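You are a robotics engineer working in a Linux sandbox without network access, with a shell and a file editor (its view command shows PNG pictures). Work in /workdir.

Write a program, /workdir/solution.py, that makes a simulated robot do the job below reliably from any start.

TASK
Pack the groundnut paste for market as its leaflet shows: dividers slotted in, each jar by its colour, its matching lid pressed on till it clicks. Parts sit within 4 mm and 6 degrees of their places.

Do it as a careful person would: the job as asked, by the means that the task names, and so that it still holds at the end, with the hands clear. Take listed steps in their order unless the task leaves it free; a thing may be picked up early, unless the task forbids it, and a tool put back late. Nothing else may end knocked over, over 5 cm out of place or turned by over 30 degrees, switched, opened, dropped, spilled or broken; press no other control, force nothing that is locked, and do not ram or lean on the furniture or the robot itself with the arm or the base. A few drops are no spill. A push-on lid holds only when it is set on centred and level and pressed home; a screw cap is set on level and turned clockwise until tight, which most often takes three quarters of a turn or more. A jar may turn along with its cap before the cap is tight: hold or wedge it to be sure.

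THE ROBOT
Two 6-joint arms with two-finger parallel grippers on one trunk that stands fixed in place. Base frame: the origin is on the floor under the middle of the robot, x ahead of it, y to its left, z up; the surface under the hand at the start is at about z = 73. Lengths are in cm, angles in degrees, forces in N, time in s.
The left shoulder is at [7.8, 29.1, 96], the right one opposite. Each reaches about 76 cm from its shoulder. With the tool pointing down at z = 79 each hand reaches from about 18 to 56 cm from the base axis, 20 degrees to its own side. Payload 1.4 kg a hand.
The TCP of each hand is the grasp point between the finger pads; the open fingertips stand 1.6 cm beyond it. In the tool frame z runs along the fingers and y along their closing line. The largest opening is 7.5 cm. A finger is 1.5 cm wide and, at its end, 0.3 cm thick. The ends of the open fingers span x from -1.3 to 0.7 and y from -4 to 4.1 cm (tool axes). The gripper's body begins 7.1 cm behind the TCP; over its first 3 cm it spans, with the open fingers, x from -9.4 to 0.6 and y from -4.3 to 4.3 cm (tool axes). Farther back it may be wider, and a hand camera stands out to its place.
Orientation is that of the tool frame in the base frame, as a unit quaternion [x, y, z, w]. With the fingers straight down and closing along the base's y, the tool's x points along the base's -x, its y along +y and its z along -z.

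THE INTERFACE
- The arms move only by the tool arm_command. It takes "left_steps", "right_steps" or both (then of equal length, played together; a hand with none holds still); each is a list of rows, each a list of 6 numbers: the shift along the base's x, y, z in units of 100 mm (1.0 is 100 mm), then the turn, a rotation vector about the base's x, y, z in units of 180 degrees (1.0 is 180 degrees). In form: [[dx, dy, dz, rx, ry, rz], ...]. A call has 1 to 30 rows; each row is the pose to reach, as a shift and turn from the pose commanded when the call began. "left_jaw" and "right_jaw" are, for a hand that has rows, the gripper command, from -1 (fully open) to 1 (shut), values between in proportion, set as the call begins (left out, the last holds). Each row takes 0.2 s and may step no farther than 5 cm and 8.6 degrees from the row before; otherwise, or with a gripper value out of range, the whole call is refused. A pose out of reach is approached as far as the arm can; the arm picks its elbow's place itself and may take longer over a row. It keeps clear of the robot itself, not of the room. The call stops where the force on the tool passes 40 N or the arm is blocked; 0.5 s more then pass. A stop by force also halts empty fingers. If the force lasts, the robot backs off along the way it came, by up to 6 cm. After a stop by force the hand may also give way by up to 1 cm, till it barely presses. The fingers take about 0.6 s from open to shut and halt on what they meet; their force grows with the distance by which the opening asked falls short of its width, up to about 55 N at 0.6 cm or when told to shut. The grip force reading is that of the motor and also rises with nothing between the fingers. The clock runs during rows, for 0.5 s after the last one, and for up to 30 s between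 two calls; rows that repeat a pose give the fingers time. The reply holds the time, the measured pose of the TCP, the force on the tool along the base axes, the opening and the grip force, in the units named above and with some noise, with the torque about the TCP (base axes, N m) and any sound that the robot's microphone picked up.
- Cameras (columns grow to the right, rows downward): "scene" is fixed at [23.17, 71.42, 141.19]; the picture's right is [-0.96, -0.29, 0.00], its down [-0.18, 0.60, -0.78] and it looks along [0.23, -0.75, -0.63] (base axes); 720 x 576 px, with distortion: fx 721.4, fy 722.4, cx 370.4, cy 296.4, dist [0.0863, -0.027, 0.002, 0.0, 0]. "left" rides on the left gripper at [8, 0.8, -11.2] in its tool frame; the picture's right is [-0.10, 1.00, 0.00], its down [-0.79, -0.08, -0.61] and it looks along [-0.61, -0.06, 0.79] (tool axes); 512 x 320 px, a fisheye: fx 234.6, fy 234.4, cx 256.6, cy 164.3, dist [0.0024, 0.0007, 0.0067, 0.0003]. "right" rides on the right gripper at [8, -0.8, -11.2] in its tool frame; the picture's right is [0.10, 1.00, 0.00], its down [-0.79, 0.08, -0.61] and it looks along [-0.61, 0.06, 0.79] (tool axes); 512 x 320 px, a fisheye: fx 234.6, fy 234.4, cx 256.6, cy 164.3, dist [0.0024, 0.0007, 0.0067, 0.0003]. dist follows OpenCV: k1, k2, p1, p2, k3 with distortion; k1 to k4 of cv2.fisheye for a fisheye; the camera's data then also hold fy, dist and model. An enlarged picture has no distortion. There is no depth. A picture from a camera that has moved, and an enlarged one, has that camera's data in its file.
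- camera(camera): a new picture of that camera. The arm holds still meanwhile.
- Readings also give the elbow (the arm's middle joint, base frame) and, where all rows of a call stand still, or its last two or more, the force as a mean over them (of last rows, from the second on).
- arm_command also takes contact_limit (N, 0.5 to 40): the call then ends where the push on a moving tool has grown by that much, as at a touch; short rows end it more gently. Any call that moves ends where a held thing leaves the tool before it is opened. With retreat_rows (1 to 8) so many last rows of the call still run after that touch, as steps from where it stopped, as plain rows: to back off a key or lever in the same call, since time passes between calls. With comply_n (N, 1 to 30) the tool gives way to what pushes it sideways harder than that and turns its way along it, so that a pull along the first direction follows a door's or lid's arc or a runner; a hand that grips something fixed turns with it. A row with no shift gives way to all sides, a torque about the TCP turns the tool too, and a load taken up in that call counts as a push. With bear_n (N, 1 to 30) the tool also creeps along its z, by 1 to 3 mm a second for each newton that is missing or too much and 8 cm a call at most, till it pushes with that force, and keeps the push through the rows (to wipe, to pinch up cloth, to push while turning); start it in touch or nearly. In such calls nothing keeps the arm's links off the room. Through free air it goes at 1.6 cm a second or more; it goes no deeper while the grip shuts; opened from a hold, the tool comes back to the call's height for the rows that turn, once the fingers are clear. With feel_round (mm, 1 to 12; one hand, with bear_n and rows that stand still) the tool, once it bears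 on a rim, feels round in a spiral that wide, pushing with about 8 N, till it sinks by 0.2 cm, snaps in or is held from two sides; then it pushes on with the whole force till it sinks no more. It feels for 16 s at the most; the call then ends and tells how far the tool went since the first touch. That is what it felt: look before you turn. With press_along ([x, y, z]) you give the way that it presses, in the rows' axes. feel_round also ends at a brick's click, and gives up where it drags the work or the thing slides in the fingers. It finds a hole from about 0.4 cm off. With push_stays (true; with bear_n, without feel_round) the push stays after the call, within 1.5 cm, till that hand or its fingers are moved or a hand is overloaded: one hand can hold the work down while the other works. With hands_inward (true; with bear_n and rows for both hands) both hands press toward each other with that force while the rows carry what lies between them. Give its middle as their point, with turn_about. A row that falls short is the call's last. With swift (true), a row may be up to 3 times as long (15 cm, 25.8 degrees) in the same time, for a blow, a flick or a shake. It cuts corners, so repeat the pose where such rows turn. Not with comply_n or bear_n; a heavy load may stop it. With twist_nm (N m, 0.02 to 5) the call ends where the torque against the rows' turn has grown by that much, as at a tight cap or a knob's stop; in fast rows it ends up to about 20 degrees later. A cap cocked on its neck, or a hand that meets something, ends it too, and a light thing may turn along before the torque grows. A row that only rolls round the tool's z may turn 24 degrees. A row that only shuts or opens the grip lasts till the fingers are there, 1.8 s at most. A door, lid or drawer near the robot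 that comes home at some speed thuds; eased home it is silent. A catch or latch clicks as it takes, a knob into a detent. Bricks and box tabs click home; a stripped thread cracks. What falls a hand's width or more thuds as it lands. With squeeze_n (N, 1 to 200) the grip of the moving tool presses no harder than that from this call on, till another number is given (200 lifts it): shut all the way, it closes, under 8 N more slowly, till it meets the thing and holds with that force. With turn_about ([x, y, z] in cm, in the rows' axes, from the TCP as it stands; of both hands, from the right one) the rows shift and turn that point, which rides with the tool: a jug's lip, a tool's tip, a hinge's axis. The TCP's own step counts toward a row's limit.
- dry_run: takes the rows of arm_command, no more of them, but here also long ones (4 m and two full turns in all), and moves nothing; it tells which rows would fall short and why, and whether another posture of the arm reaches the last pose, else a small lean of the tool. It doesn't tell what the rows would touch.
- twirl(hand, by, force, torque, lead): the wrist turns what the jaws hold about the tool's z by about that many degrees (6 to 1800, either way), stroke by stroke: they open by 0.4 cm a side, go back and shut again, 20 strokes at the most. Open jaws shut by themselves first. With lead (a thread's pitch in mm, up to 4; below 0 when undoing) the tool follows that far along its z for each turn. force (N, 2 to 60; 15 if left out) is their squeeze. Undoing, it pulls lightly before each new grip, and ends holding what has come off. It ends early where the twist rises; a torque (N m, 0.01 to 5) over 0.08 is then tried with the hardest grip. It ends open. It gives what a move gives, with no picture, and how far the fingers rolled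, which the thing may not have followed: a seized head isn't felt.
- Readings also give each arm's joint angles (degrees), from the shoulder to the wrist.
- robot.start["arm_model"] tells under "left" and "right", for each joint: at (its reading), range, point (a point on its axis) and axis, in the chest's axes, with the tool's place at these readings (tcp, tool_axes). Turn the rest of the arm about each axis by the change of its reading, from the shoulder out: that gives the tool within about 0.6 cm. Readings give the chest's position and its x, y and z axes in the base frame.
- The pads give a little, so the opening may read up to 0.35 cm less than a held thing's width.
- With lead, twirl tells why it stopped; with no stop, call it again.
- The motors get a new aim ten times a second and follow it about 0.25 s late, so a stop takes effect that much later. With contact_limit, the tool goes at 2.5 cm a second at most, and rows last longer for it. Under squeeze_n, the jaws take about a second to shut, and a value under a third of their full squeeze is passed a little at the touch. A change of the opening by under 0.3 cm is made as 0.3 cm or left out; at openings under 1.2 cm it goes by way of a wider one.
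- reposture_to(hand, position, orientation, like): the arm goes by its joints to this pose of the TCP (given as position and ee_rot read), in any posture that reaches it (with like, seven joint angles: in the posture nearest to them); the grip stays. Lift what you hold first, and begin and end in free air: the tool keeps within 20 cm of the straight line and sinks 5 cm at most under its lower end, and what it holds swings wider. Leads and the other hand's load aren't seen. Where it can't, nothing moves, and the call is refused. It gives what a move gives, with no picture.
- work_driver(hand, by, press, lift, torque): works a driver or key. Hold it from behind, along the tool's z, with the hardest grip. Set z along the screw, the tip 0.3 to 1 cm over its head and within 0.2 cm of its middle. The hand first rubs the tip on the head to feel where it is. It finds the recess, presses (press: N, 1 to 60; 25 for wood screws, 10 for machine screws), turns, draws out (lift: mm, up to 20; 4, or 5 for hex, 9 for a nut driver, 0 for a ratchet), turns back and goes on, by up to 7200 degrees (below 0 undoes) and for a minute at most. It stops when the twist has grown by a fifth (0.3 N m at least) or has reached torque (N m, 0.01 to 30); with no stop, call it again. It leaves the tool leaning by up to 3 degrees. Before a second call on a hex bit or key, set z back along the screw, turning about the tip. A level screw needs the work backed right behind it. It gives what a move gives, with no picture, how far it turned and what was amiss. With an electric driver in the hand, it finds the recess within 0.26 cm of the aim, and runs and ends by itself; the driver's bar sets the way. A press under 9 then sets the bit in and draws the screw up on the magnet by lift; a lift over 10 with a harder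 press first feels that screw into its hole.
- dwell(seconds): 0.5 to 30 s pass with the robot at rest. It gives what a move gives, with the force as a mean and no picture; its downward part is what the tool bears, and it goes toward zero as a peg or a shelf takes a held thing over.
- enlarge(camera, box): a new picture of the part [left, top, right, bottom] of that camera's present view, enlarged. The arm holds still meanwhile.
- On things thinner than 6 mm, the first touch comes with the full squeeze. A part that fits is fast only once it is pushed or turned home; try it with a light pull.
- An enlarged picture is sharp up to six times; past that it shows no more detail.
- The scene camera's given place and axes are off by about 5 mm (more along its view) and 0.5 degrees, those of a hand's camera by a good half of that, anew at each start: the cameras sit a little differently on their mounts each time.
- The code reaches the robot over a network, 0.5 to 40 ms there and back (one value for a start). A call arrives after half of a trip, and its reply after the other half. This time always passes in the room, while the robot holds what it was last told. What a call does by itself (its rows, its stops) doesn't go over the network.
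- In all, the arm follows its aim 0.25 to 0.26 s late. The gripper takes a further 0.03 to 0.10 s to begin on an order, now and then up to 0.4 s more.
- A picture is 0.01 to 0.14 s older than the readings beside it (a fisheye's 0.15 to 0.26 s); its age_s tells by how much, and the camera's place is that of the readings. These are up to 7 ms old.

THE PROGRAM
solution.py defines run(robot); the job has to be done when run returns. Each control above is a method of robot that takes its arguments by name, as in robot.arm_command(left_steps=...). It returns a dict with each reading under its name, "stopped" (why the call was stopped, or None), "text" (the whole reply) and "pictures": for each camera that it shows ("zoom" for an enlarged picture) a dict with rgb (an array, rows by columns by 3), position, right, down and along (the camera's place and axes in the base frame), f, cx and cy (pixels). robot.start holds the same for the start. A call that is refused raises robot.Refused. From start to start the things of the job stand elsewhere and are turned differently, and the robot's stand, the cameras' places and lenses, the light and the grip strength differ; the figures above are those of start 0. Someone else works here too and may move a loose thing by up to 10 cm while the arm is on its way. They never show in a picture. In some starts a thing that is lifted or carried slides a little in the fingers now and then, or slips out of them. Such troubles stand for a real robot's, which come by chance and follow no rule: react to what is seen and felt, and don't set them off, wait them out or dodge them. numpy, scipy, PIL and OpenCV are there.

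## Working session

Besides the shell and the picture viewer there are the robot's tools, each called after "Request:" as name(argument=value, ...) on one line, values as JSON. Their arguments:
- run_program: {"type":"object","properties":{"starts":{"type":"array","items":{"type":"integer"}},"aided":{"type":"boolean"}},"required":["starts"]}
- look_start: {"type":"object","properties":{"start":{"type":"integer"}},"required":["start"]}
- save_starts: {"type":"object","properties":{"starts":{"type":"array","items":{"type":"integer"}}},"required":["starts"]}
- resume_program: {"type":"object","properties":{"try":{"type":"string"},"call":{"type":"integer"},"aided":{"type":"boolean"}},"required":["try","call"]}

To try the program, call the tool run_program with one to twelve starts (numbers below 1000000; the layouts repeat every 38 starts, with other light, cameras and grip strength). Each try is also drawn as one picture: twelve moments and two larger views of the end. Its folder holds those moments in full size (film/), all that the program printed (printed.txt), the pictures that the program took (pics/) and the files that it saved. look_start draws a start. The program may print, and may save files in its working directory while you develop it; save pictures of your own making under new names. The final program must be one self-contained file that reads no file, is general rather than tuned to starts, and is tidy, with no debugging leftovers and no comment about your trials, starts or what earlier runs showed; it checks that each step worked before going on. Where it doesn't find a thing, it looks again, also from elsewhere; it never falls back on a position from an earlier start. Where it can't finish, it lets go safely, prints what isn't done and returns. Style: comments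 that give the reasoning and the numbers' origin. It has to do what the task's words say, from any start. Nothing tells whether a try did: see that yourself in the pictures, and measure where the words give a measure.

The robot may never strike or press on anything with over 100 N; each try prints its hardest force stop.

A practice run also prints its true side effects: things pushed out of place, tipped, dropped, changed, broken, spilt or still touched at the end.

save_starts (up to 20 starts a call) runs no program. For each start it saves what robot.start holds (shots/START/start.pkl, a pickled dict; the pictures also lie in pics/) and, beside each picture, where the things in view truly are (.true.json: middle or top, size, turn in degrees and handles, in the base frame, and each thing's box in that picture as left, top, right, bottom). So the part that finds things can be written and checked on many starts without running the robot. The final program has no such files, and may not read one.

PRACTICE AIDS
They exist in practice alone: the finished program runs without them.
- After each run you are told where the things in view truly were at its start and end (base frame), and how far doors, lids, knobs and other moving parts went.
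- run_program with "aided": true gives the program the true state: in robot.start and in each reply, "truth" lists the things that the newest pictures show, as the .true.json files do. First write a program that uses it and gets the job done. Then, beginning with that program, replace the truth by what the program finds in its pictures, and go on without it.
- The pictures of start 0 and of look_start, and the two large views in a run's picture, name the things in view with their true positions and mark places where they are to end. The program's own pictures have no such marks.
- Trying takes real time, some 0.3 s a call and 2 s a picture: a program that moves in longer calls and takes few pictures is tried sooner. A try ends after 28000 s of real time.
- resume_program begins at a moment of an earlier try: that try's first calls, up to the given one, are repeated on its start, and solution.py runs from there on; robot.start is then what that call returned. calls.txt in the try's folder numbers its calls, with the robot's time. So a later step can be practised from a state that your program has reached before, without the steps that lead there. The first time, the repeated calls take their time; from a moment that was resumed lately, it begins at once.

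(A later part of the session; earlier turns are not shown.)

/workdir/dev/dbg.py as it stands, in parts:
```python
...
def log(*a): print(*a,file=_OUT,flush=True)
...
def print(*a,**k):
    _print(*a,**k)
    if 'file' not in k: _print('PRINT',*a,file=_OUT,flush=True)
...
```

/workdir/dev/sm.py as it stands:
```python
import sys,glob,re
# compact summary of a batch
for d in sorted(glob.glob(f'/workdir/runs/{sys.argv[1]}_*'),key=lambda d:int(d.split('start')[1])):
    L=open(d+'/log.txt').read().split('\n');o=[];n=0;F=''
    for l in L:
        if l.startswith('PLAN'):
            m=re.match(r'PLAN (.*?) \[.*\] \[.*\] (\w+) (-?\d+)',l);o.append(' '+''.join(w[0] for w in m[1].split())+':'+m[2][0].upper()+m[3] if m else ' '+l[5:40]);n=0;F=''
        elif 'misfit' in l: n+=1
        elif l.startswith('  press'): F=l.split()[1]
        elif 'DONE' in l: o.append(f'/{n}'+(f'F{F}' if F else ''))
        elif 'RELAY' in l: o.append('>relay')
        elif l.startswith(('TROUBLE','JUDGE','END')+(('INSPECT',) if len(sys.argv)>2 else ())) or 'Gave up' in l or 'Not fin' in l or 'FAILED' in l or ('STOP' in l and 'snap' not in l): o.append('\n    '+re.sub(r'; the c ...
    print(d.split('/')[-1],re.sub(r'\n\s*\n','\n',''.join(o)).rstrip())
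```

Request:
run_program(starts=[386,424,462,500,538,440,478,412])

```text
start 386: the program ran to its end; ended at 389 s after 197 calls; force stops 0; side effects: none; picture: runs/073_start386/film.png
truly, at the start (base frame, cm): market crate middle [39.7, 12.0, 75.3], turned -87.0 degrees; long divider middle [26.0, 10.4, 75.6], turned -80.0 degrees; short divider middle [17.7, 9.0, 75.6], turned -80.0 degrees; short divider middle [21.8, 9.7, 75.6], turned -80.0 degrees; smooth paste jar middle [55.0, 14.1, 76.1], turned 172.0 degrees; smooth paste jar middle [40.6, 35.7, 76.1], turned -85.0 degrees; smooth paste jar middle [26.2, 25.5, 76.1], turned -31.0 degrees; crunchy paste jar middle [54.4, 24.5, 76.1], turned 58.0 degrees; crunchy paste jar middle [40.6, 27.8, 76.1], turned -83.0 degrees; crunchy paste jar middle [26.7, 34.5, 76.1], turned -77.0 degrees; jar lid middle [52.2, -14.8, 73.8], turned -61.0 degrees; jar lid middle [36.3, -3.9, 73.8], turned -91.0 degrees; jar lid middle [32.0, -14.1, 73.8], turned 92.0 degrees; jar lid middle [55.5, -4.7, 73.8], turned -154.0 degrees; jar lid middle [40.1, -11.4, 73.8], turned -6.0 degrees; jar lid middle [26.1, -5.9, 73.8], turned -85.0 degrees
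truly, at the end (base frame, cm): market crate middle [38.9, 12.0, 75.3], turned -88.0 degrees; long divider middle [39.0, 12.0, 75.6], turned -88.0 degrees; short divider middle [39.0, 8.7, 75.6], turned -178.0 degrees; short divider middle [38.8, 15.2, 75.6], turned 3.0 degrees; smooth paste jar middle [55.0, 14.1, 76.1], turned 172.0 degrees; smooth paste jar middle [40.6, 35.7, 76.1], turned -85.0 degrees; smooth paste jar middle [26.2, 25.5, 76.1], turned -31.0 degrees; crunchy paste jar middle [54.4, 24.5, 76.1], turned 58.0 degrees; crunchy paste jar middle [40.6, 27.8, 76.1], turned -83.0 degrees; crunchy paste jar middle [26.7, 34.5, 76.1], turned -77.0 degrees; jar lid middle [52.2, -14.8, 73.8], turned -61.0 degrees; jar lid middle [36.3, -3.9, 73.8], turned -91.0 degrees; jar lid middle [32.0, -14.1, 73.8], turned 92.0 degrees; jar lid middle [55.5, -4.7, 73.8], turned -154.0 degrees; jar lid middle [40.1, -11.4, 73.8], turned -6.0 degrees; jar lid middle [26.1, -5.9, 73.8], turned -85.0 degrees
dividers in

start 424: the program ran to its end; ended at 490 s after 252 calls; force stops 0; side effects: none; picture: runs/073_start424/film.png
truly, at the start (base frame, cm): market crate middle [39.7, 12.0, 75.3], turned -87.0 degrees; long divider middle [26.0, 10.4, 75.6], turned -80.0 degrees; short divider middle [17.7, 9.0, 75.6], turned -80.0 degrees; short divider middle [21.8, 9.7, 75.6], turned -80.0 degrees; smooth paste jar middle [55.0, 14.1, 76.1], turned 172.0 degrees; smooth paste jar middle [40.6, 35.7, 76.1], turned -85.0 degrees; smooth paste jar middle [26.2, 25.5, 76.1], turned -31.0 degrees; crunchy paste jar middle [54.4, 24.5, 76.1], turned 58.0 degrees; crunchy paste jar middle [40.6, 27.8, 76.1], turned -83.0 degrees; crunchy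 paste jar middle [26.7, 34.5, 76.1], turned -77.0 degrees; jar lid middle [52.2, -14.8, 73.8], turned -61.0 degrees; jar lid middle [36.3, -3.9, 73.8], turned -91.0 degrees; jar lid middle [32.0, -14.1, 73.8], turned 92.0 degrees; jar lid middle [55.5, -4.7, 73.8], turned -154.0 degrees; jar lid middle [40.1, -11.4, 73.8], turned -6.0 degrees; jar lid middle [26.1, -5.9, 73.8], turned -85.0 degrees
truly, at the end (base frame, cm): market crate middle [41.0, 12.2, 75.3], turned -89.0 degrees; long divider middle [40.9, 12.2, 75.6], turned -89.0 degrees; short divider middle [41.0, 8.9, 75.6], turned -179.0 degrees; short divider middle [40.9, 15.5, 75.6], turned 1.0 degrees; smooth paste jar middle [55.0, 14.1, 76.1], turned 172.0 degrees; smooth paste jar middle [40.6, 35.7, 76.1], turned -85.0 degrees; smooth paste jar middle [26.2, 25.5, 76.1], turned -31.0 degrees; crunchy paste jar middle [54.4, 24.5, 76.1], turned 58.0 degrees; crunchy paste jar middle [40.6, 27.8, 76.1], turned -83.0 degrees; crunchy paste jar middle [26.7, 34.5, 76.1], turned -77.0 degrees; jar lid middle [52.2, -14.8, 73.8], turned -61.0 degrees; jar lid middle [36.3, -3.9, 73.8], turned -91.0 degrees; jar lid middle [32.0, -14.1, 73.8], turned 92.0 degrees; jar lid middle [55.5, -4.7, 73.8], turned -154.0 degrees; jar lid middle [40.1, -11.4, 73.8], turned -6.0 degrees; jar lid middle [26.1, -5.9, 73.8], turned -85.0 degrees
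dividers in

start 462: the program ran to its end; ended at 404 s after 205 calls; force stops 0; side effects: none; picture: runs/073_start462/film.png
truly, at the start (base frame, cm): market crate middle [39.7, 12.0, 75.3], turned -87.0 degrees; long divider middle [26.0, 10.4, 75.6], turned -80.0 degrees; short divider middle [17.7, 9.0, 75.6], turned -80.0 degrees; short divider middle [21.8, 9.7, 75.6], turned -80.0 degrees; smooth paste jar middle [55.0, 14.1, 76.1], turned 172.0 degrees; smooth paste jar middle [40.6, 35.7, 76.1], turned -85.0 degrees; smooth paste jar middle [26.2, 25.5, 76.1], turned -31.0 degrees; crunchy paste jar middle [54.4, 24.5, 76.1], turned 58.0 degrees; crunchy paste jar middle [40.6, 27.8, 76.1], turned -83.0 degrees; crunchy paste jar middle [26.7, 34.5, 76.1], turned -77.0 degrees; jar lid middle [52.2, -14.8, 73.8], turned -61.0 degrees; jar lid middle [36.3, -3.9, 73.8], turned -91.0 degrees; jar lid middle [32.0, -14.1, 73.8], turned 92.0 degrees; jar lid middle [55.5, -4.7, 73.8], turned -154.0 degrees; jar lid middle [40.1, -11.4, 73.8], turned -6.0 degrees; jar lid middle [26.1, -5.9, 73.8], turned -85.0 degrees
truly, at the end (base frame, cm): market crate middle [38.9, 12.0, 75.3], turned -88.0 degrees; long divider middle [39.0, 12.0, 75.6], turned -88.0 degrees; short divider middle [39.1, 8.8, 75.6], turned -178.0 degrees; short divider middle [38.9, 15.3, 75.6], turned 2.0 degrees; smooth paste jar middle [55.0, 14.1, 76.1], turned 172.0 degrees; smooth paste jar middle [40.6, 35.7, 76.1], turned -85.0 degrees; smooth paste jar middle [26.2, 25.5, 76.1], turned -31.0 degrees; crunchy paste jar middle [54.4, 24.5, 76.1], turned 58.0 degrees; crunchy paste jar middle [40.6, 27.8, 76.1], turned -83.0 degrees; crunchy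 paste jar middle [26.7, 34.5, 76.1], turned -77.0 degrees; jar lid middle [52.2, -14.8, 73.8], turned -61.0 degrees; jar lid middle [36.3, -3.9, 73.8], turned -91.0 degrees; jar lid middle [32.0, -14.1, 73.8], turned 92.0 degrees; jar lid middle [55.5, -4.7, 73.8], turned -154.0 degrees; jar lid middle [40.1, -11.4, 73.8], turned -6.0 degrees; jar lid middle [26.1, -5.9, 73.8], turned -85.0 degrees
dividers in

start 500: the program ran to its end; ended at 736 s after 374 calls; force stops 0; side effects: none; picture: runs/073_start500/film.png
truly, at the start (base frame, cm): market crate middle [39.7, 12.0, 75.3], turned -87.0 degrees; long divider middle [26.0, 10.4, 75.6], turned -80.0 degrees; short divider middle [17.7, 9.0, 75.6], turned -80.0 degrees; short divider middle [21.8, 9.7, 75.6], turned -80.0 degrees; smooth paste jar middle [55.0, 14.1, 76.1], turned 172.0 degrees; smooth paste jar middle [40.6, 35.7, 76.1], turned -85.0 degrees; smooth paste jar middle [26.2, 25.5, 76.1], turned -31.0 degrees; crunchy paste jar middle [54.4, 24.5, 76.1], turned 58.0 degrees; crunchy paste jar middle [40.6, 27.8, 76.1], turned -83.0 degrees; crunchy paste jar middle [26.7, 34.5, 76.1], turned -77.0 degrees; jar lid middle [52.2, -14.8, 73.8], turned -61.0 degrees; jar lid middle [36.3, -3.9, 73.8], turned -91.0 degrees; jar lid middle [32.0, -14.1, 73.8], turned 92.0 degrees; jar lid middle [55.5, -4.7, 73.8], turned -154.0 degrees; jar lid middle [40.1, -11.4, 73.8], turned -6.0 degrees; jar lid middle [26.1, -5.9, 73.8], turned -85.0 degrees
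truly, at the end (base frame, cm): market crate middle [39.6, 12.4, 75.3], turned -86.0 degrees; long divider middle [39.6, 12.4, 75.6], turned -86.0 degrees; short divider middle [39.8, 9.1, 75.6], turned -176.0 degrees; short divider middle [39.4, 15.7, 75.6], turned 4.0 degrees; smooth paste jar middle [55.0, 14.1, 76.1], turned 172.0 degrees; smooth paste jar middle [40.6, 35.7, 76.1], turned -85.0 degrees; smooth paste jar middle [26.2, 25.5, 76.1], turned -31.0 degrees; crunchy paste jar middle [54.4, 24.5, 76.1], turned 58.0 degrees; crunchy paste jar middle [40.6, 27.8, 76.1], turned -83.0 degrees; crunchy paste jar middle [26.7, 34.5, 76.1], turned -77.0 degrees; jar lid middle [52.2, -14.8, 73.8], turned -61.0 degrees; jar lid middle [36.3, -3.9, 73.8], turned -91.0 degrees; jar lid middle [32.0, -14.1, 73.8], turned 92.0 degrees; jar lid middle [55.5, -4.7, 73.8], turned -154.0 degrees; jar lid middle [40.1, -11.4, 73.8], turned -6.0 degrees; jar lid middle [26.1, -5.9, 73.8], turned -85.0 degrees
dividers in

start 538: the program ran to its end; ended at 398 s after 202 calls; force stops 0; side effects: none; picture: runs/073_start538/film.png
truly, at the start (base frame, cm): market crate middle [39.7, 12.0, 75.3], turned -87.0 degrees; long divider middle [26.0, 10.4, 75.6], turned -80.0 degrees; short divider middle [17.7, 9.0, 75.6], turned -80.0 degrees; short divider middle [21.8, 9.7, 75.6], turned -80.0 degrees; smooth paste jar middle [55.0, 14.1, 76.1], turned 172.0 degrees; smooth paste jar middle [40.6, 35.7, 76.1], turned -85.0 degrees; smooth paste jar middle [26.2, 25.5, 76.1], turned -31.0 degrees; crunchy paste jar middle [54.4, 24.5, 76.1], turned 58.0 degrees; crunchy paste jar middle [40.6, 27.8, 76.1], turned -83.0 degrees; crunchy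 paste jar middle [26.7, 34.5, 76.1], turned -77.0 degrees; jar lid middle [52.2, -14.8, 73.8], turned -61.0 degrees; jar lid middle [36.3, -3.9, 73.8], turned -91.0 degrees; jar lid middle [32.0, -14.1, 73.8], turned 92.0 degrees; jar lid middle [55.5, -4.7, 73.8], turned -154.0 degrees; jar lid middle [40.1, -11.4, 73.8], turned -6.0 degrees; jar lid middle [26.1, -5.9, 73.8], turned -85.0 degrees
truly, at the end (base frame, cm): market crate middle [39.3, 12.4, 75.3], turned -87.0 degrees; long divider middle [39.3, 12.4, 75.6], turned -87.0 degrees; short divider middle [39.5, 9.1, 75.6], turned -177.0 degrees; short divider middle [39.2, 15.6, 75.6], turned 3.0 degrees; smooth paste jar middle [55.0, 14.1, 76.1], turned 172.0 degrees; smooth paste jar middle [40.6, 35.7, 76.1], turned -85.0 degrees; smooth paste jar middle [26.2, 25.5, 76.1], turned -31.0 degrees; crunchy paste jar middle [54.4, 24.5, 76.1], turned 58.0 degrees; crunchy paste jar middle [40.6, 27.8, 76.1], turned -83.0 degrees; crunchy paste jar middle [26.7, 34.5, 76.1], turned -77.0 degrees; jar lid middle [52.2, -14.8, 73.8], turned -61.0 degrees; jar lid middle [36.3, -3.9, 73.8], turned -91.0 degrees; jar lid middle [32.0, -14.1, 73.8], turned 92.0 degrees; jar lid middle [55.5, -4.7, 73.8], turned -154.0 degrees; jar lid middle [40.1, -11.4, 73.8], turned -6.0 degrees; jar lid middle [26.1, -5.9, 73.8], turned -85.0 degrees
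dividers in

start 440: the program ran to its end; ended at 435 s after 220 calls; force stops 0; side effects: none; picture: runs/073_start440/film.png
truly, at the start (base frame, cm): market crate middle [41.5, -3.5, 75.3], turned -90.0 degrees; long divider middle [26.8, -3.1, 75.6], turned -95.0 degrees; short divider middle [18.4, -2.5, 75.6], turned -95.0 degrees; short divider middle [22.6, -2.8, 75.6], turned -95.0 degrees; smooth paste jar middle [52.3, 13.4, 76.1], turned 12.0 degrees; smooth paste jar middle [41.8, 21.0, 76.1], turned -92.0 degrees; smooth paste jar middle [28.4, 14.3, 76.1], turned -180.0 degrees; crunchy paste jar middle [54.8, 21.4, 76.1], turned -102.0 degrees; crunchy paste jar middle [41.4, 13.6, 76.1], turned -94.0 degrees; crunchy paste jar middle [20.6, 10.8, 76.1], turned -115.0 degrees; jar lid middle [52.7, -26.1, 73.8], turned -122.0 degrees; jar lid middle [42.9, -20.0, 73.8], turned -25.0 degrees; jar lid middle [20.9, -29.0, 73.8], turned 84.0 degrees; jar lid middle [55.8, -5.1, 73.8], turned 108.0 degrees; jar lid middle [35.8, -30.4, 73.8], turned 48.0 degrees; jar lid middle [25.3, -19.3, 73.8], turned -10.0 degrees
truly, at the end (base frame, cm): market crate middle [41.0, -4.2, 75.3], turned -91.0 degrees; long divider middle [41.0, -4.2, 75.6], turned -91.0 degrees; short divider middle [40.9, -7.5, 75.6], turned 179.0 degrees; short divider middle [41.1, -0.9, 75.6], turned 179.0 degrees; smooth paste jar middle [52.3, 13.4, 76.1], turned 12.0 degrees; smooth paste jar middle [41.8, 21.0, 76.1], turned -92.0 degrees; smooth paste jar middle [28.4, 14.3, 76.1], turned -180.0 degrees; crunchy paste jar middle [54.8, 21.4, 76.1], turned -102.0 degrees; crunchy paste jar middle [41.4, 13.6, 76.1], turned -94.0 degrees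; crunchy paste jar middle [20.6, 10.8, 76.1], turned -115.0 degrees; jar lid middle [52.7, -26.1, 73.8], turned -122.0 degrees; jar lid middle [42.9, -20.0, 73.8], turned -25.0 degrees; jar lid middle [20.9, -29.0, 73.8], turned 84.0 degrees; jar lid middle [55.8, -5.1, 73.8], turned 108.0 degrees; jar lid middle [35.8, -30.4, 73.8], turned 48.0 degrees; jar lid middle [25.3, -19.3, 73.8], turned -10.0 degrees
dividers in

start 478: the program ran to its end; ended at 389 s after 197 calls; force stops 0; side effects: none; picture: runs/073_start478/film.png
truly, at the start (base frame, cm): market crate middle [41.5, -3.5, 75.3], turned -90.0 degrees; long divider middle [26.8, -3.1, 75.6], turned -95.0 degrees; short divider middle [18.4, -2.5, 75.6], turned -95.0 degrees; short divider middle [22.6, -2.8, 75.6], turned -95.0 degrees; smooth paste jar middle [52.3, 13.4, 76.1], turned 12.0 degrees; smooth paste jar middle [41.8, 21.0, 76.1], turned -92.0 degrees; smooth paste jar middle [28.4, 14.3, 76.1], turned -180.0 degrees; crunchy paste jar middle [54.8, 21.4, 76.1], turned -102.0 degrees; crunchy paste jar middle [41.4, 13.6, 76.1], turned -94.0 degrees; crunchy paste jar middle [20.6, 10.8, 76.1], turned -115.0 degrees; jar lid middle [52.7, -26.1, 73.8], turned -122.0 degrees; jar lid middle [42.9, -20.0, 73.8], turned -25.0 degrees; jar lid middle [20.9, -29.0, 73.8], turned 84.0 degrees; jar lid middle [55.8, -5.1, 73.8], turned 108.0 degrees; jar lid middle [35.8, -30.4, 73.8], turned 48.0 degrees; jar lid middle [25.3, -19.3, 73.8], turned -10.0 degrees
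truly, at the end (base frame, cm): market crate middle [41.3, -4.0, 75.3], turned -91.0 degrees; long divider middle [41.3, -4.0, 75.6], turned -91.0 degrees; short divider middle [41.3, -0.6, 75.6], turned 179.0 degrees; short divider middle [41.3, -7.2, 75.6], turned 179.0 degrees; smooth paste jar middle [52.3, 13.4, 76.1], turned 12.0 degrees; smooth paste jar middle [41.8, 21.0, 76.1], turned -92.0 degrees; smooth paste jar middle [28.4, 14.3, 76.1], turned -180.0 degrees; crunchy paste jar middle [54.8, 21.4, 76.1], turned -102.0 degrees; crunchy paste jar middle [41.4, 13.6, 76.1], turned -94.0 degrees; crunchy paste jar middle [20.6, 10.8, 76.1], turned -115.0 degrees; jar lid middle [52.7, -26.1, 73.8], turned -122.0 degrees; jar lid middle [42.9, -20.0, 73.8], turned -25.0 degrees; jar lid middle [20.9, -29.0, 73.8], turned 84.0 degrees; jar lid middle [55.8, -5.1, 73.8], turned 108.0 degrees; jar lid middle [35.8, -30.4, 73.8], turned 48.0 degrees; jar lid middle [25.3, -19.3, 73.8], turned -10.0 degrees
dividers in

start 412: the program ran to its end; ended at 454 s after 231 calls; force stops 0; side effects: none; picture: runs/073_start412/film.png
truly, at the start (base frame, cm): market crate middle [46.2, -10.0, 75.3], turned -88.0 degrees; long divider middle [30.0, -15.5, 75.6], turned -95.0 degrees; short divider middle [21.6, -14.7, 75.6], turned -95.0 degrees; short divider middle [25.8, -15.1, 75.6], turned -95.0 degrees; smooth paste jar middle [59.5, 5.6, 76.1], turned 116.0 degrees; smooth paste jar middle [42.9, 16.6, 76.1], turned -85.0 degrees; smooth paste jar middle [40.8, 6.2, 76.1], turned -35.0 degrees; crunchy paste jar middle [55.0, 16.2, 76.1], turned 0.0 degrees; crunchy paste jar middle [51.1, 6.0, 76.1], turned -8.0 degrees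; crunchy paste jar middle [28.3, 7.5, 76.1], turned 157.0 degrees; jar lid middle [54.8, -39.9, 73.8], turned -72.0 degrees; jar lid middle [46.5, -25.3, 73.8], turned 1.0 degrees; jar lid middle [37.3, -37.2, 73.8], turned 136.0 degrees; jar lid middle [59.4, -23.7, 73.8], turned 34.0 degrees; jar lid middle [45.6, -37.0, 73.8], turned -94.0 degrees; jar lid middle [36.6, -25.5, 73.8], turned 0.0 degrees
truly, at the end (base frame, cm): market crate middle [45.1, -10.5, 75.3], turned -89.0 degrees; long divider middle [45.1, -10.5, 75.6], turned -89.0 degrees; short divider middle [45.0, -7.1, 75.6], turned -179.0 degrees; short divider middle [45.1, -13.8, 75.6], turned -179.0 degrees; smooth paste jar middle [59.5, 5.6, 76.1], turned 116.0 degrees; smooth paste jar middle [42.9, 16.6, 76.1], turned -85.0 degrees; smooth paste jar middle [40.8, 6.2, 76.1], turned -35.0 degrees; crunchy paste jar middle [55.0, 16.2, 76.1], turned 0.0 degrees; crunchy paste jar middle [51.1, 6.0, 76.1], turned -8.0 degrees; crunchy paste jar middle [28.3, 7.5, 76.1], turned 157.0 degrees; jar lid middle [54.8, -39.9, 73.8], turned -72.0 degrees; jar lid middle [46.5, -25.3, 73.8], turned 1.0 degrees; jar lid middle [37.3, -37.2, 73.8], turned 136.0 degrees; jar lid middle [59.4, -23.7, 73.8], turned 34.0 degrees; jar lid middle [45.6, -37.0, 73.8], turned -94.0 degrees; jar lid middle [36.8, -25.5, 73.8], turned 1.0 degrees
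dividers in
```

```bash
cd /workdir/dev; for d in /workdir/runs/073_*; do echo $d | cut -d_ -f2; grep -E "PLAN|GRIPPED|TROUBLE|STOP|LEVEL" $d/log.txt | cut -c1-110; done; python3 sm.py 073 | grep -v END
```

```text
start386
PLAN shift rack [3.95 1.44] [0.] left 12 call 45
  GRIPPED long divider roll 0 berth 3.53 read 3.86
PLAN long divider [29.28  9.19] [0. 0.] left 12 -5.0 -80 1.7 call 61
  GRIPPED long divider roll 0 berth 6.71 read 7.07
PLAN short divider [21.13  7.7 ] [3.3 0. ] right 19 -2.6 100 4.2 call 109
  GRIPPED short divider roll 8 berth 1.01 read 0.9
PLAN short divider [24.76  8.88] [-3.3  0. ] left 12 -2.6 -80 1.1 call 147
  GRIPPED short divider roll 0 berth 2.7 read 3.05
start412
PLAN shift rack [4.2 0. ] [0.] left 19 call 53
  GRIPPED long divider roll 0 berth 8.1 read 8.46
PLAN long divider [ 33.99 -17.44] [0. 0.] right 12 0.0 84 1.3 call 69
  GRIPPED long divider roll 0 berth 12.52 read 12.59
PLAN short divider [ 29.39 -16.34] [3.3 0. ] right 12 -2.6 84 1.2 call 147
  GRIPPED short divider roll 0 berth 8.21 read 8.39
PLAN short divider [ 25.61 -16.18] [-3.3  0. ] right 12 -2.6 84 1.2 call 181
  GRIPPED short divider roll 0 berth 4.39 read 4.48
start424
PLAN shift rack [3.95 1.44] [0.] left 12 call 50
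  GRIPPED long divider roll 0 berth 3.76 read 4.14
PLAN long divider [29.85  9.61] [0. 0.] left 12 -7.0 -80 2.5 call 66
  GRIPPED long divider roll 0 berth 7.09 read 7.54
PLAN short divider [21.68  8.15] [3.3 0. ] right 19 -2.6 100 3.0 call 130
  GRIPPED short divider roll 8 berth 1.16 read 1.53
PLAN short divider [25.53  9.29] [-3.3  0. ] left 12 -2.6 -81 1.1 call 170
  GRIPPED short divider roll 0 berth 3.37 read 3.74
start440
PLAN shift rack [4.2 0. ] [0.] right 12 call 46
  GRIPPED long divider roll 0 berth 6.01 read 5.49
PLAN long divider [32.15 -1.92] [0. 0.] right 12 -5.0 83 1.7 call 67
  GRIPPED long divider roll 0 berth 10.23 read 9.74
PLAN short divider [28.05 -1.63] [-3.3  0. ] right 12 -2.6 84 1.2 call 114
  GRIPPED short divider roll 0 berth 6.48 read 6.19
PLAN short divider [24.06 -1.18] [3.3 0. ] right 12 -2.6 83 1.1 call 171
  GRIPPED short divider roll 0 berth 2.08 read 1.67
start462
PLAN shift rack [ 3.95 -1.44] [0.] left 12 call 46
  GRIPPED long divider roll 0 berth 3.85 read 4.25
PLAN long divider [29.49  7.67] [0. 0.] left 19 -5.0 -80 1.9 call 62
  GRIPPED long divider roll 0 berth 6.82 read 7.32
PLAN short divider [21.24  6.27] [3.3 0. ] right 26 -2.6 100 3.9 call 111
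  GRIPPED short divider roll 0 berth 0.65 read 0.55
PLAN short divider [25.36  7.42] [-3.3  0. ] left 12 -2.6 -80 1.1 call 155
  GRIPPED short divider roll 0 berth 3.6 read 4.05
start478
PLAN shift rack [4.2 0. ] [0.] right 12 call 45
  GRIPPED long divider roll 0 berth 5.83 read 5.45
PLAN long divider [31.33 -2.29] [0. 0.] right 12 0.0 84 1.0 call 66
  GRIPPED long divider roll 0 berth 9.93 read 9.55
PLAN short divider [22.84 -1.43] [-3.3  0. ] right 12 -2.6 85 2.0 call 114
  GRIPPED short divider roll 0 berth 1.33 read 1.07
PLAN short divider [26.83 -1.83] [3.3 0. ] right 12 -2.6 84 1.1 call 150
  GRIPPED short divider roll 0 berth 5.76 read 5.56
start500
PLAN shift rack [3.95 1.44] [0.] left 12 call 44
  GRIPPED long divider roll 0 berth 3.86 read 4.21
PLAN long divider [29.85  9.81] [0. 0.] left 12 -7.0 -80 2.7 call 60
  GRIPPED long divider roll 0 berth 7.16 read 7.64
PLAN short divider [21.57  8.29] [3.3 0. ] right 19 -2.6 100 3.1 call 290
  GRIPPED short divider roll 8 berth 1.61 read 2.07
PLAN short divider [25.96  9.4 ] [-3.3  0. ] left 12 -2.6 -81 1.1 call 324
  GRIPPED short divider roll 0 berth 3.7 read 4.2
start538
PLAN shift rack [3.95 1.44] [0.] left 12 call 46
  GRIPPED long divider roll 0 berth 3.67 read 4.13
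PLAN long divider [29.54  8.92] [0. 0.] left 19 -5.0 -80 2.2 call 62
  GRIPPED long divider roll 0 berth 6.59 read 7.18
PLAN short divider [21.2   7.47] [3.3 0. ] right 19 -2.6 99 4.0 call 115
  GRIPPED short divider roll 8 berth 1.23 read 1.51
PLAN short divider [25.31  8.84] [-3.3  0. ] left 12 -2.6 -80 1.1 call 152
  GRIPPED short divider roll 0 berth 3.04 read 3.66
073_start386  sr:L12/0 ld:L12/6 sd:R19/6 sd:L12/6
073_start412  sr:L19/0 ld:R12/13 sd:R12/5 sd:R12/6
073_start424  sr:L12/0 ld:L12/9 sd:R19/5 sd:L12/14
073_start440  sr:R12/0 ld:R12/5 sd:R12/10 sd:R12/6
073_start462  sr:L12/0 ld:L19/6 sd:R26/8 sd:L12/6
073_start478  sr:R12/0 ld:R12/6 sd:R12/6 sd:R12/5
073_start500  sr:L12/0 ld:L12/52 sd:R19/5 sd:L12/6
073_start538  sr:L12/0 ld:L19/6 sd:R19/6 sd:L12/6
```

```bash
cd /workdir/dev; sed -n '/PLAN long/,/DONE long/p' /workdir/runs/073_start500/log.txt | grep -v "^    \[" | sed 's/ \+/ /g' | cut -c1-70 | head -60; sed -n '/PLAN long/,/DONE long/p' /workdir/runs/073_start500/log.txt | grep "held" | awk '{printf "%s ",$6}'
```

```text
PLAN long divider [29.85 9.81] [0. 0.] left 12 -7.0 -80 2.7 call 60
 take miss [-0.09 0.19 -0.26]
 grip 0.5
 GRIPPED long divider roll 0 berth 7.16 read 7.64
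 misfit [ 0.08 -0.19 8.48 0.08 -0.05 8.57] 0.9 77
 misfit [ 0.09 -0.15 8.49 0.09 0.01 8.69] 0.8 85
 misfit [-0.02 -0.04 6.07 -0.02 -0.06 6.14] 0.5 88
 misfit [0.01 0.32 4.68 0.01 0.39 4.77] 0.2 91
 misfit [-0.24 -0.14 4.55 -0.24 -0.08 4.54] 0.6 94
 misfit [-0.34 -0.25 4.16 -0.35 -0. 3.86] 0.9 97
 misfit [-0.09 0.01 4.68 -0.09 0.09 4.65] 0.3 101
 misfit [-0.17 -0.24 4.15 -0.17 0.05 3.81] 1.1 104
 misfit [-0.2 -0.11 7.71 -0.2 -0.02 7.59] 0.9 109
 misfit [-0.15 -0.07 7.77 -0.15 0.04 7.71] 0.7 116
 misfit [-0.01 0.09 6.3 -0.01 0.08 6.28] 0.2 119
 misfit [0.17 0.23 4.77 0.17 0.26 4.81] 0.2 122
 misfit [-0.05 -0.24 4.09 -0.05 0. 3.81] 0.9 125
 misfit [0.05 0.1 4.6 0.05 0.23 4.61] 0.3 129
 misfit [-0.16 -0.18 4.08 -0.17 0.05 3.75] 1.0 132
 misfit [0.09 0.12 4.57 0.09 0.14 4.64] 0.4 136
 misfit [-0. -0.09 4.06 -0.01 0.17 3.8 ] 0.7 139
 misfit [-0.22 -0.11 7.65 -0.22 -0.02 7.63] 0.7 144
 misfit [-0.26 -0.13 7.72 -0.26 -0.05 7.47] 1.0 151
 misfit [-0.12 0.08 6.23 -0.12 0.19 6.29] 0.2 154
 misfit [0.03 0.06 4.73 0.03 0.1 4.82] 0.4 157
 misfit [-0.03 -0.26 4.05 -0.04 -0.02 3.82] 0.9 160
 misfit [ 0.14 -0.03 4.44 0.14 -0.04 4.41] 0.7 164
 misfit [-0.04 -0.02 4.04 -0.05 0.17 3.78] 0.7 167
 misfit [0.1 0.23 4.84 0.1 0.28 4.93] 0.3 171
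 misfit [ 0. -0.24 4.02 0. -0.05 3.82] 0.6 174
 misfit [-0.2 -0.09 7.63 -0.2 -0.02 7.52] 0.8 179
 misfit [-0.1 -0.13 7.66 -0.11 -0.06 7.33] 1.3 186
 misfit [-0.21 0.12 6.4 -0.21 0.19 6.35] 0.3 189
 misfit [ 0.01 -0.09 4.56 0.01 -0.03 4.56] 0.4 192
 misfit [-0.04 0.09 3.98 -0.04 0.35 3.86] 0.4 195
 misfit [0.03 0.09 4.54 0.03 0.17 4.61] 0.2 199
 misfit [-0.03 -0.11 3.96 -0.04 0.18 3.85] 0.5 202
 misfit [0.06 0.15 4.75 0.06 0.23 4.87] 0.4 206
 misfit [-0.04 0.07 3.95 -0.04 0.32 3.77] 0.5 209
 misfit [-0.03 -0.12 7.7 -0.03 -0.04 7.56] 0.8 214
 misfit [-0.06 -0.06 7.77 -0.06 0.01 7.41] 1.2 221
 misfit [-0.14 0.22 6.35 -0.14 0.35 6.33] 0.1 224
 misfit [-0.06 0.2 4.79 -0.07 0.26 4.89] 0.4 227
 misfit [ 0.21 -0.12 4.65 0.21 -0.18 4.7 ] 0.2 230
 misfit [-0.22 -0.29 3.91 -0.22 -0.06 3.61] 1.0 233
 misfit [-0.06 0.08 4.64 -0.06 0.12 4.65] 0.3 237
 misfit [ 0.01 -0.13 3.89 0.01 0.08 3.61] 0.8 240
 misfit [-0.04 -0.06 4.45 -0.04 -0.01 4.4 ] 0.6 244
 misfit [ 0.01 -0.1 3.87 0.01 0.08 3.68] 0.6 247
 misfit [-0.1 -0.17 7.75 -0.1 -0.05 7.71] 0.8 252
 misfit [-0.55 -0.01 8.22 -0.55 -0.06 7.92] 0.9 259
 misfit [-0.03 -0.07 6.23 -0.03 -0.04 6.22] 0.4 262
 misfit [0.08 0.12 4.65 0.08 0.15 4.61] 0.2 265
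 misfit [ 0.07 -0.12 2.69 0.07 -0.04 2.69] 0.5 268
 misfit [0.11 0. 1.07 0.11 0.06 1.08] 0.1 271
 misfit [0.03 0. 0.01 0.03 0.03 0. ] 0.3 274
 DONE long divider [ 0. 0. -0. 0. -0. -0.] 546.0
0.55 0.50 0.68 0.45 0.45 0.51 0.52 0.53 0.49 0.45 0.66 0.46 0.46 0.49 0.50 0.50 0.50 0.45 0.74 0.44 0.43 0.46 0.50 0.51 0.48 0.45 0.68 0.42 0.43 0.44 0.46 0.45 0.45 0.43 0.63 0.42 0.43 0.42 0.46 0.46 0.46 0.47 0.43 0.69 0.73 0.72 0.77 0.77 
```

```bash
cd /workdir/runs; python3 - <<'E'
import glob,re,collections
C=collections.defaultdict(set);n=0
for f in sorted(glob.glob('*/log.txt')):
    last=None;L=open(f).read().split('\n')
    n+=any('PLAN long' in l for l in L)
    for l in L:
        if l.startswith('PLAN'): last=' '.join(l.split('[')[0].split()[1:])
        if 'SOUND/STOP' in l and 'left the tool' in l: C[last].add(f[:-8])
print(n)
for k,v in C.items(): print(k,len(v),sorted(v)[-12:])
E
grep -c "" /workdir/runs/070_start381/calls.txt
```

```text
198
fix 2 ['029_start9', '049_start107']
red jar 6 ['033_start25', '038_start6', '039_start20', '051_start147', '055_start154', '062_start328']
yellow jar 11 ['046_start21', '047_start20', '049_start91', '050_start5', '051_start132', '051_start138', '055_start170', '056_start154', '058_start259', '068_start360', '068_start365']
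stand up 1 ['049_start91']
stand up fallen 1 ['055_start154']
short divider 1 ['055_start178']
1072
```

```bash
cd /workdir/runs; grep -v "^    \[" 055_start178/log.txt | grep -B8 -A14 "SOUND/STOP.*left the tool" | sed 's/ \+/ /g' | cut -c1-170 | head -50; tail -3 055_start178/printed.txt
```

```text
 misfit [0.16 0. 1.23 0.16 0.07 1.41] 0.5 TRUE [0.12 0.07 1.3 ] tilt 1 dz 0.1 EST [0.14 0.03 1.32] 141
 misfit [ 0.08 -0.11 0.16 0.08 -0.03 0.28] 0.4 TRUE [0. 0. 0.3] tilt 0 dz 0.1 EST [ 0.07 -0.08 0.22] 144
 DONE long divider [-0. -0. -0. -0. 0. 0.] 328.7
INSPECT 
 CHECK long divider [ 0.01 0.01 0. 0.01 0.01 -0.04]
PLAN short divider [36.66 3.62] [3.3 0. ] right 32 -2.6 82 2.9 call 160
 take miss [-0.11 0.14 -0.17]
 grip 0.5
 SOUND/STOP [] stopped in row 10 (right hand): the held thing left the tool; the commanded pose is now the measured one 380.4 call 176
PRINT Trouble: the right arm was stopped: stopped in row 10 (right hand): the held thing left the tool; the commanded pose is now the measured one.
TROUBLE the right arm was stopped: stopped in row 10 (right hand): the held thing left the tool; the commanded pose is now the measured one [('travel', 1443), ('glide', 9
PRINT Trouble: the short divider has fallen out of its slots.
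TROUBLE the short divider has fallen out of its slots [('pack', 2639), ('recover', 2629), ('find_again', 1686)] call 191
PRINT Trouble: the short divider has fallen out of its slots.
TROUBLE the short divider has fallen out of its slots [('pack', 2639), ('recover', 2629), ('find_again', 1686)] call 205
PRINT Trouble: the short divider has fallen out of its slots.
TROUBLE the short divider has fallen out of its slots [('pack', 2639), ('recover', 2629), ('find_again', 1686)] call 219
PRINT Trouble: the short divider has fallen out of its slots.
TROUBLE the short divider has fallen out of its slots [('pack', 2639), ('recover', 2629), ('find_again', 1686)] call 233
PRINT Trouble: the short divider has fallen out of its slots.
TROUBLE the short divider has fallen out of its slots [('pack', 2639), ('recover', 2629), ('find_again', 1686)] call 247
PRINT Trouble: the short divider has fallen out of its slots.
TROUBLE the short divider has fallen out of its slots [('pack', 2639), ('recover', 2629), ('find_again', 1686)] call 261
Trouble: the short divider has fallen out of its slots.
Trouble: the short divider has fallen out of its slots.
Gave up on the step of the short dividers. Not done: short dividers, red jars, yellow jars, red lids, yellow lids
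```

```bash
cd /workdir/dev; cp -r src src_bak16; python3 fin.py; diff final_069.py ../solution.py; md5sum ../solution.py; ls /workdir/runs /workdir/shots | grep -E "(start|^)(389|390|39[2-8]|543|554|804)$"
```

```text
unused in edges {'eye'}
2841 lines; long: []
825,827c825,827
< def attitude(heading, tilt):
<     """Tool axes with a level closing line, the fingers leaning from straight down toward the heading."""
<     return turn(2, heading) @ turn(1, -tilt) @ DOWN
---
> def attitude(heading, tilt, roll=0):
>     """Tool axes whose fingers lean from straight down toward the heading; without a roll, their closing line is level."""
>     return turn(2, heading) @ turn(0, roll) @ turn(1, -tilt) @ DOWN
1242a1243,1244
> # A divider can tip by 11 degrees in the rack's groove. A hand that rolls with it by 8 gains 1 cm of room from the slab.
> ROLLS = (0, -8, 8)
1306,1307c1308,1309
<     def __init__(self, kind, key, heading, cost=np.inf):
<         self.kind, self.key, self.heading, self.cost = kind, key, heading, cost
---
>     def __init__(self, kind, key, heading, cost=np.inf, roll=0):
>         self.kind, self.key, self.heading, self.cost, self.roll = kind, key, heading, cost, roll
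1322c1324,1325
<         return pose(spot - toward(heading) * 0.8 * sin(self.tilt), attitude(heading, self.tilt))
---
>         R = attitude(heading, self.tilt, self.roll)
>         return pose(spot - R @ PINCH * [1, 1, 0], R)
1341a1345
>     rolls = ROLLS if thing.kind in LENGTH and T[0, 3] < SLAB_X + 8 else (0,)
1347,1348c1351,1352
<         for heading in headings:
<             hold = Hold(thing.kind, key, heading)
---
>         for heading, roll in itertools.product(headings, rolls):
>             hold = Hold(thing.kind, key, heading, roll=roll)
1355c1359,1360
<                 ranked.append((strain + abs(wrap(heading - outward)) / 120 + max(0, 15 - slack) / 6, hold, tool))
---
>                 strain += abs(wrap(heading - outward)) / 120 + abs(roll) / 7
>                 ranked.append((strain + max(0, 15 - slack) / 6, hold, tool))
2337,2338c2342,2343
<         # The map may be 1.5 cm off.
<         with bench.imagine(rack, shifted(rack.T, -1.5 * toward(0))):
---
>         # The map may be 1.5 cm off, and 1 cm more spares the hand a roll.
>         with bench.imagine(rack, shifted(rack.T, -2.5 * toward(0))):
4cf0f1c700e892977d17563cf55fc954  ../solution.py
```

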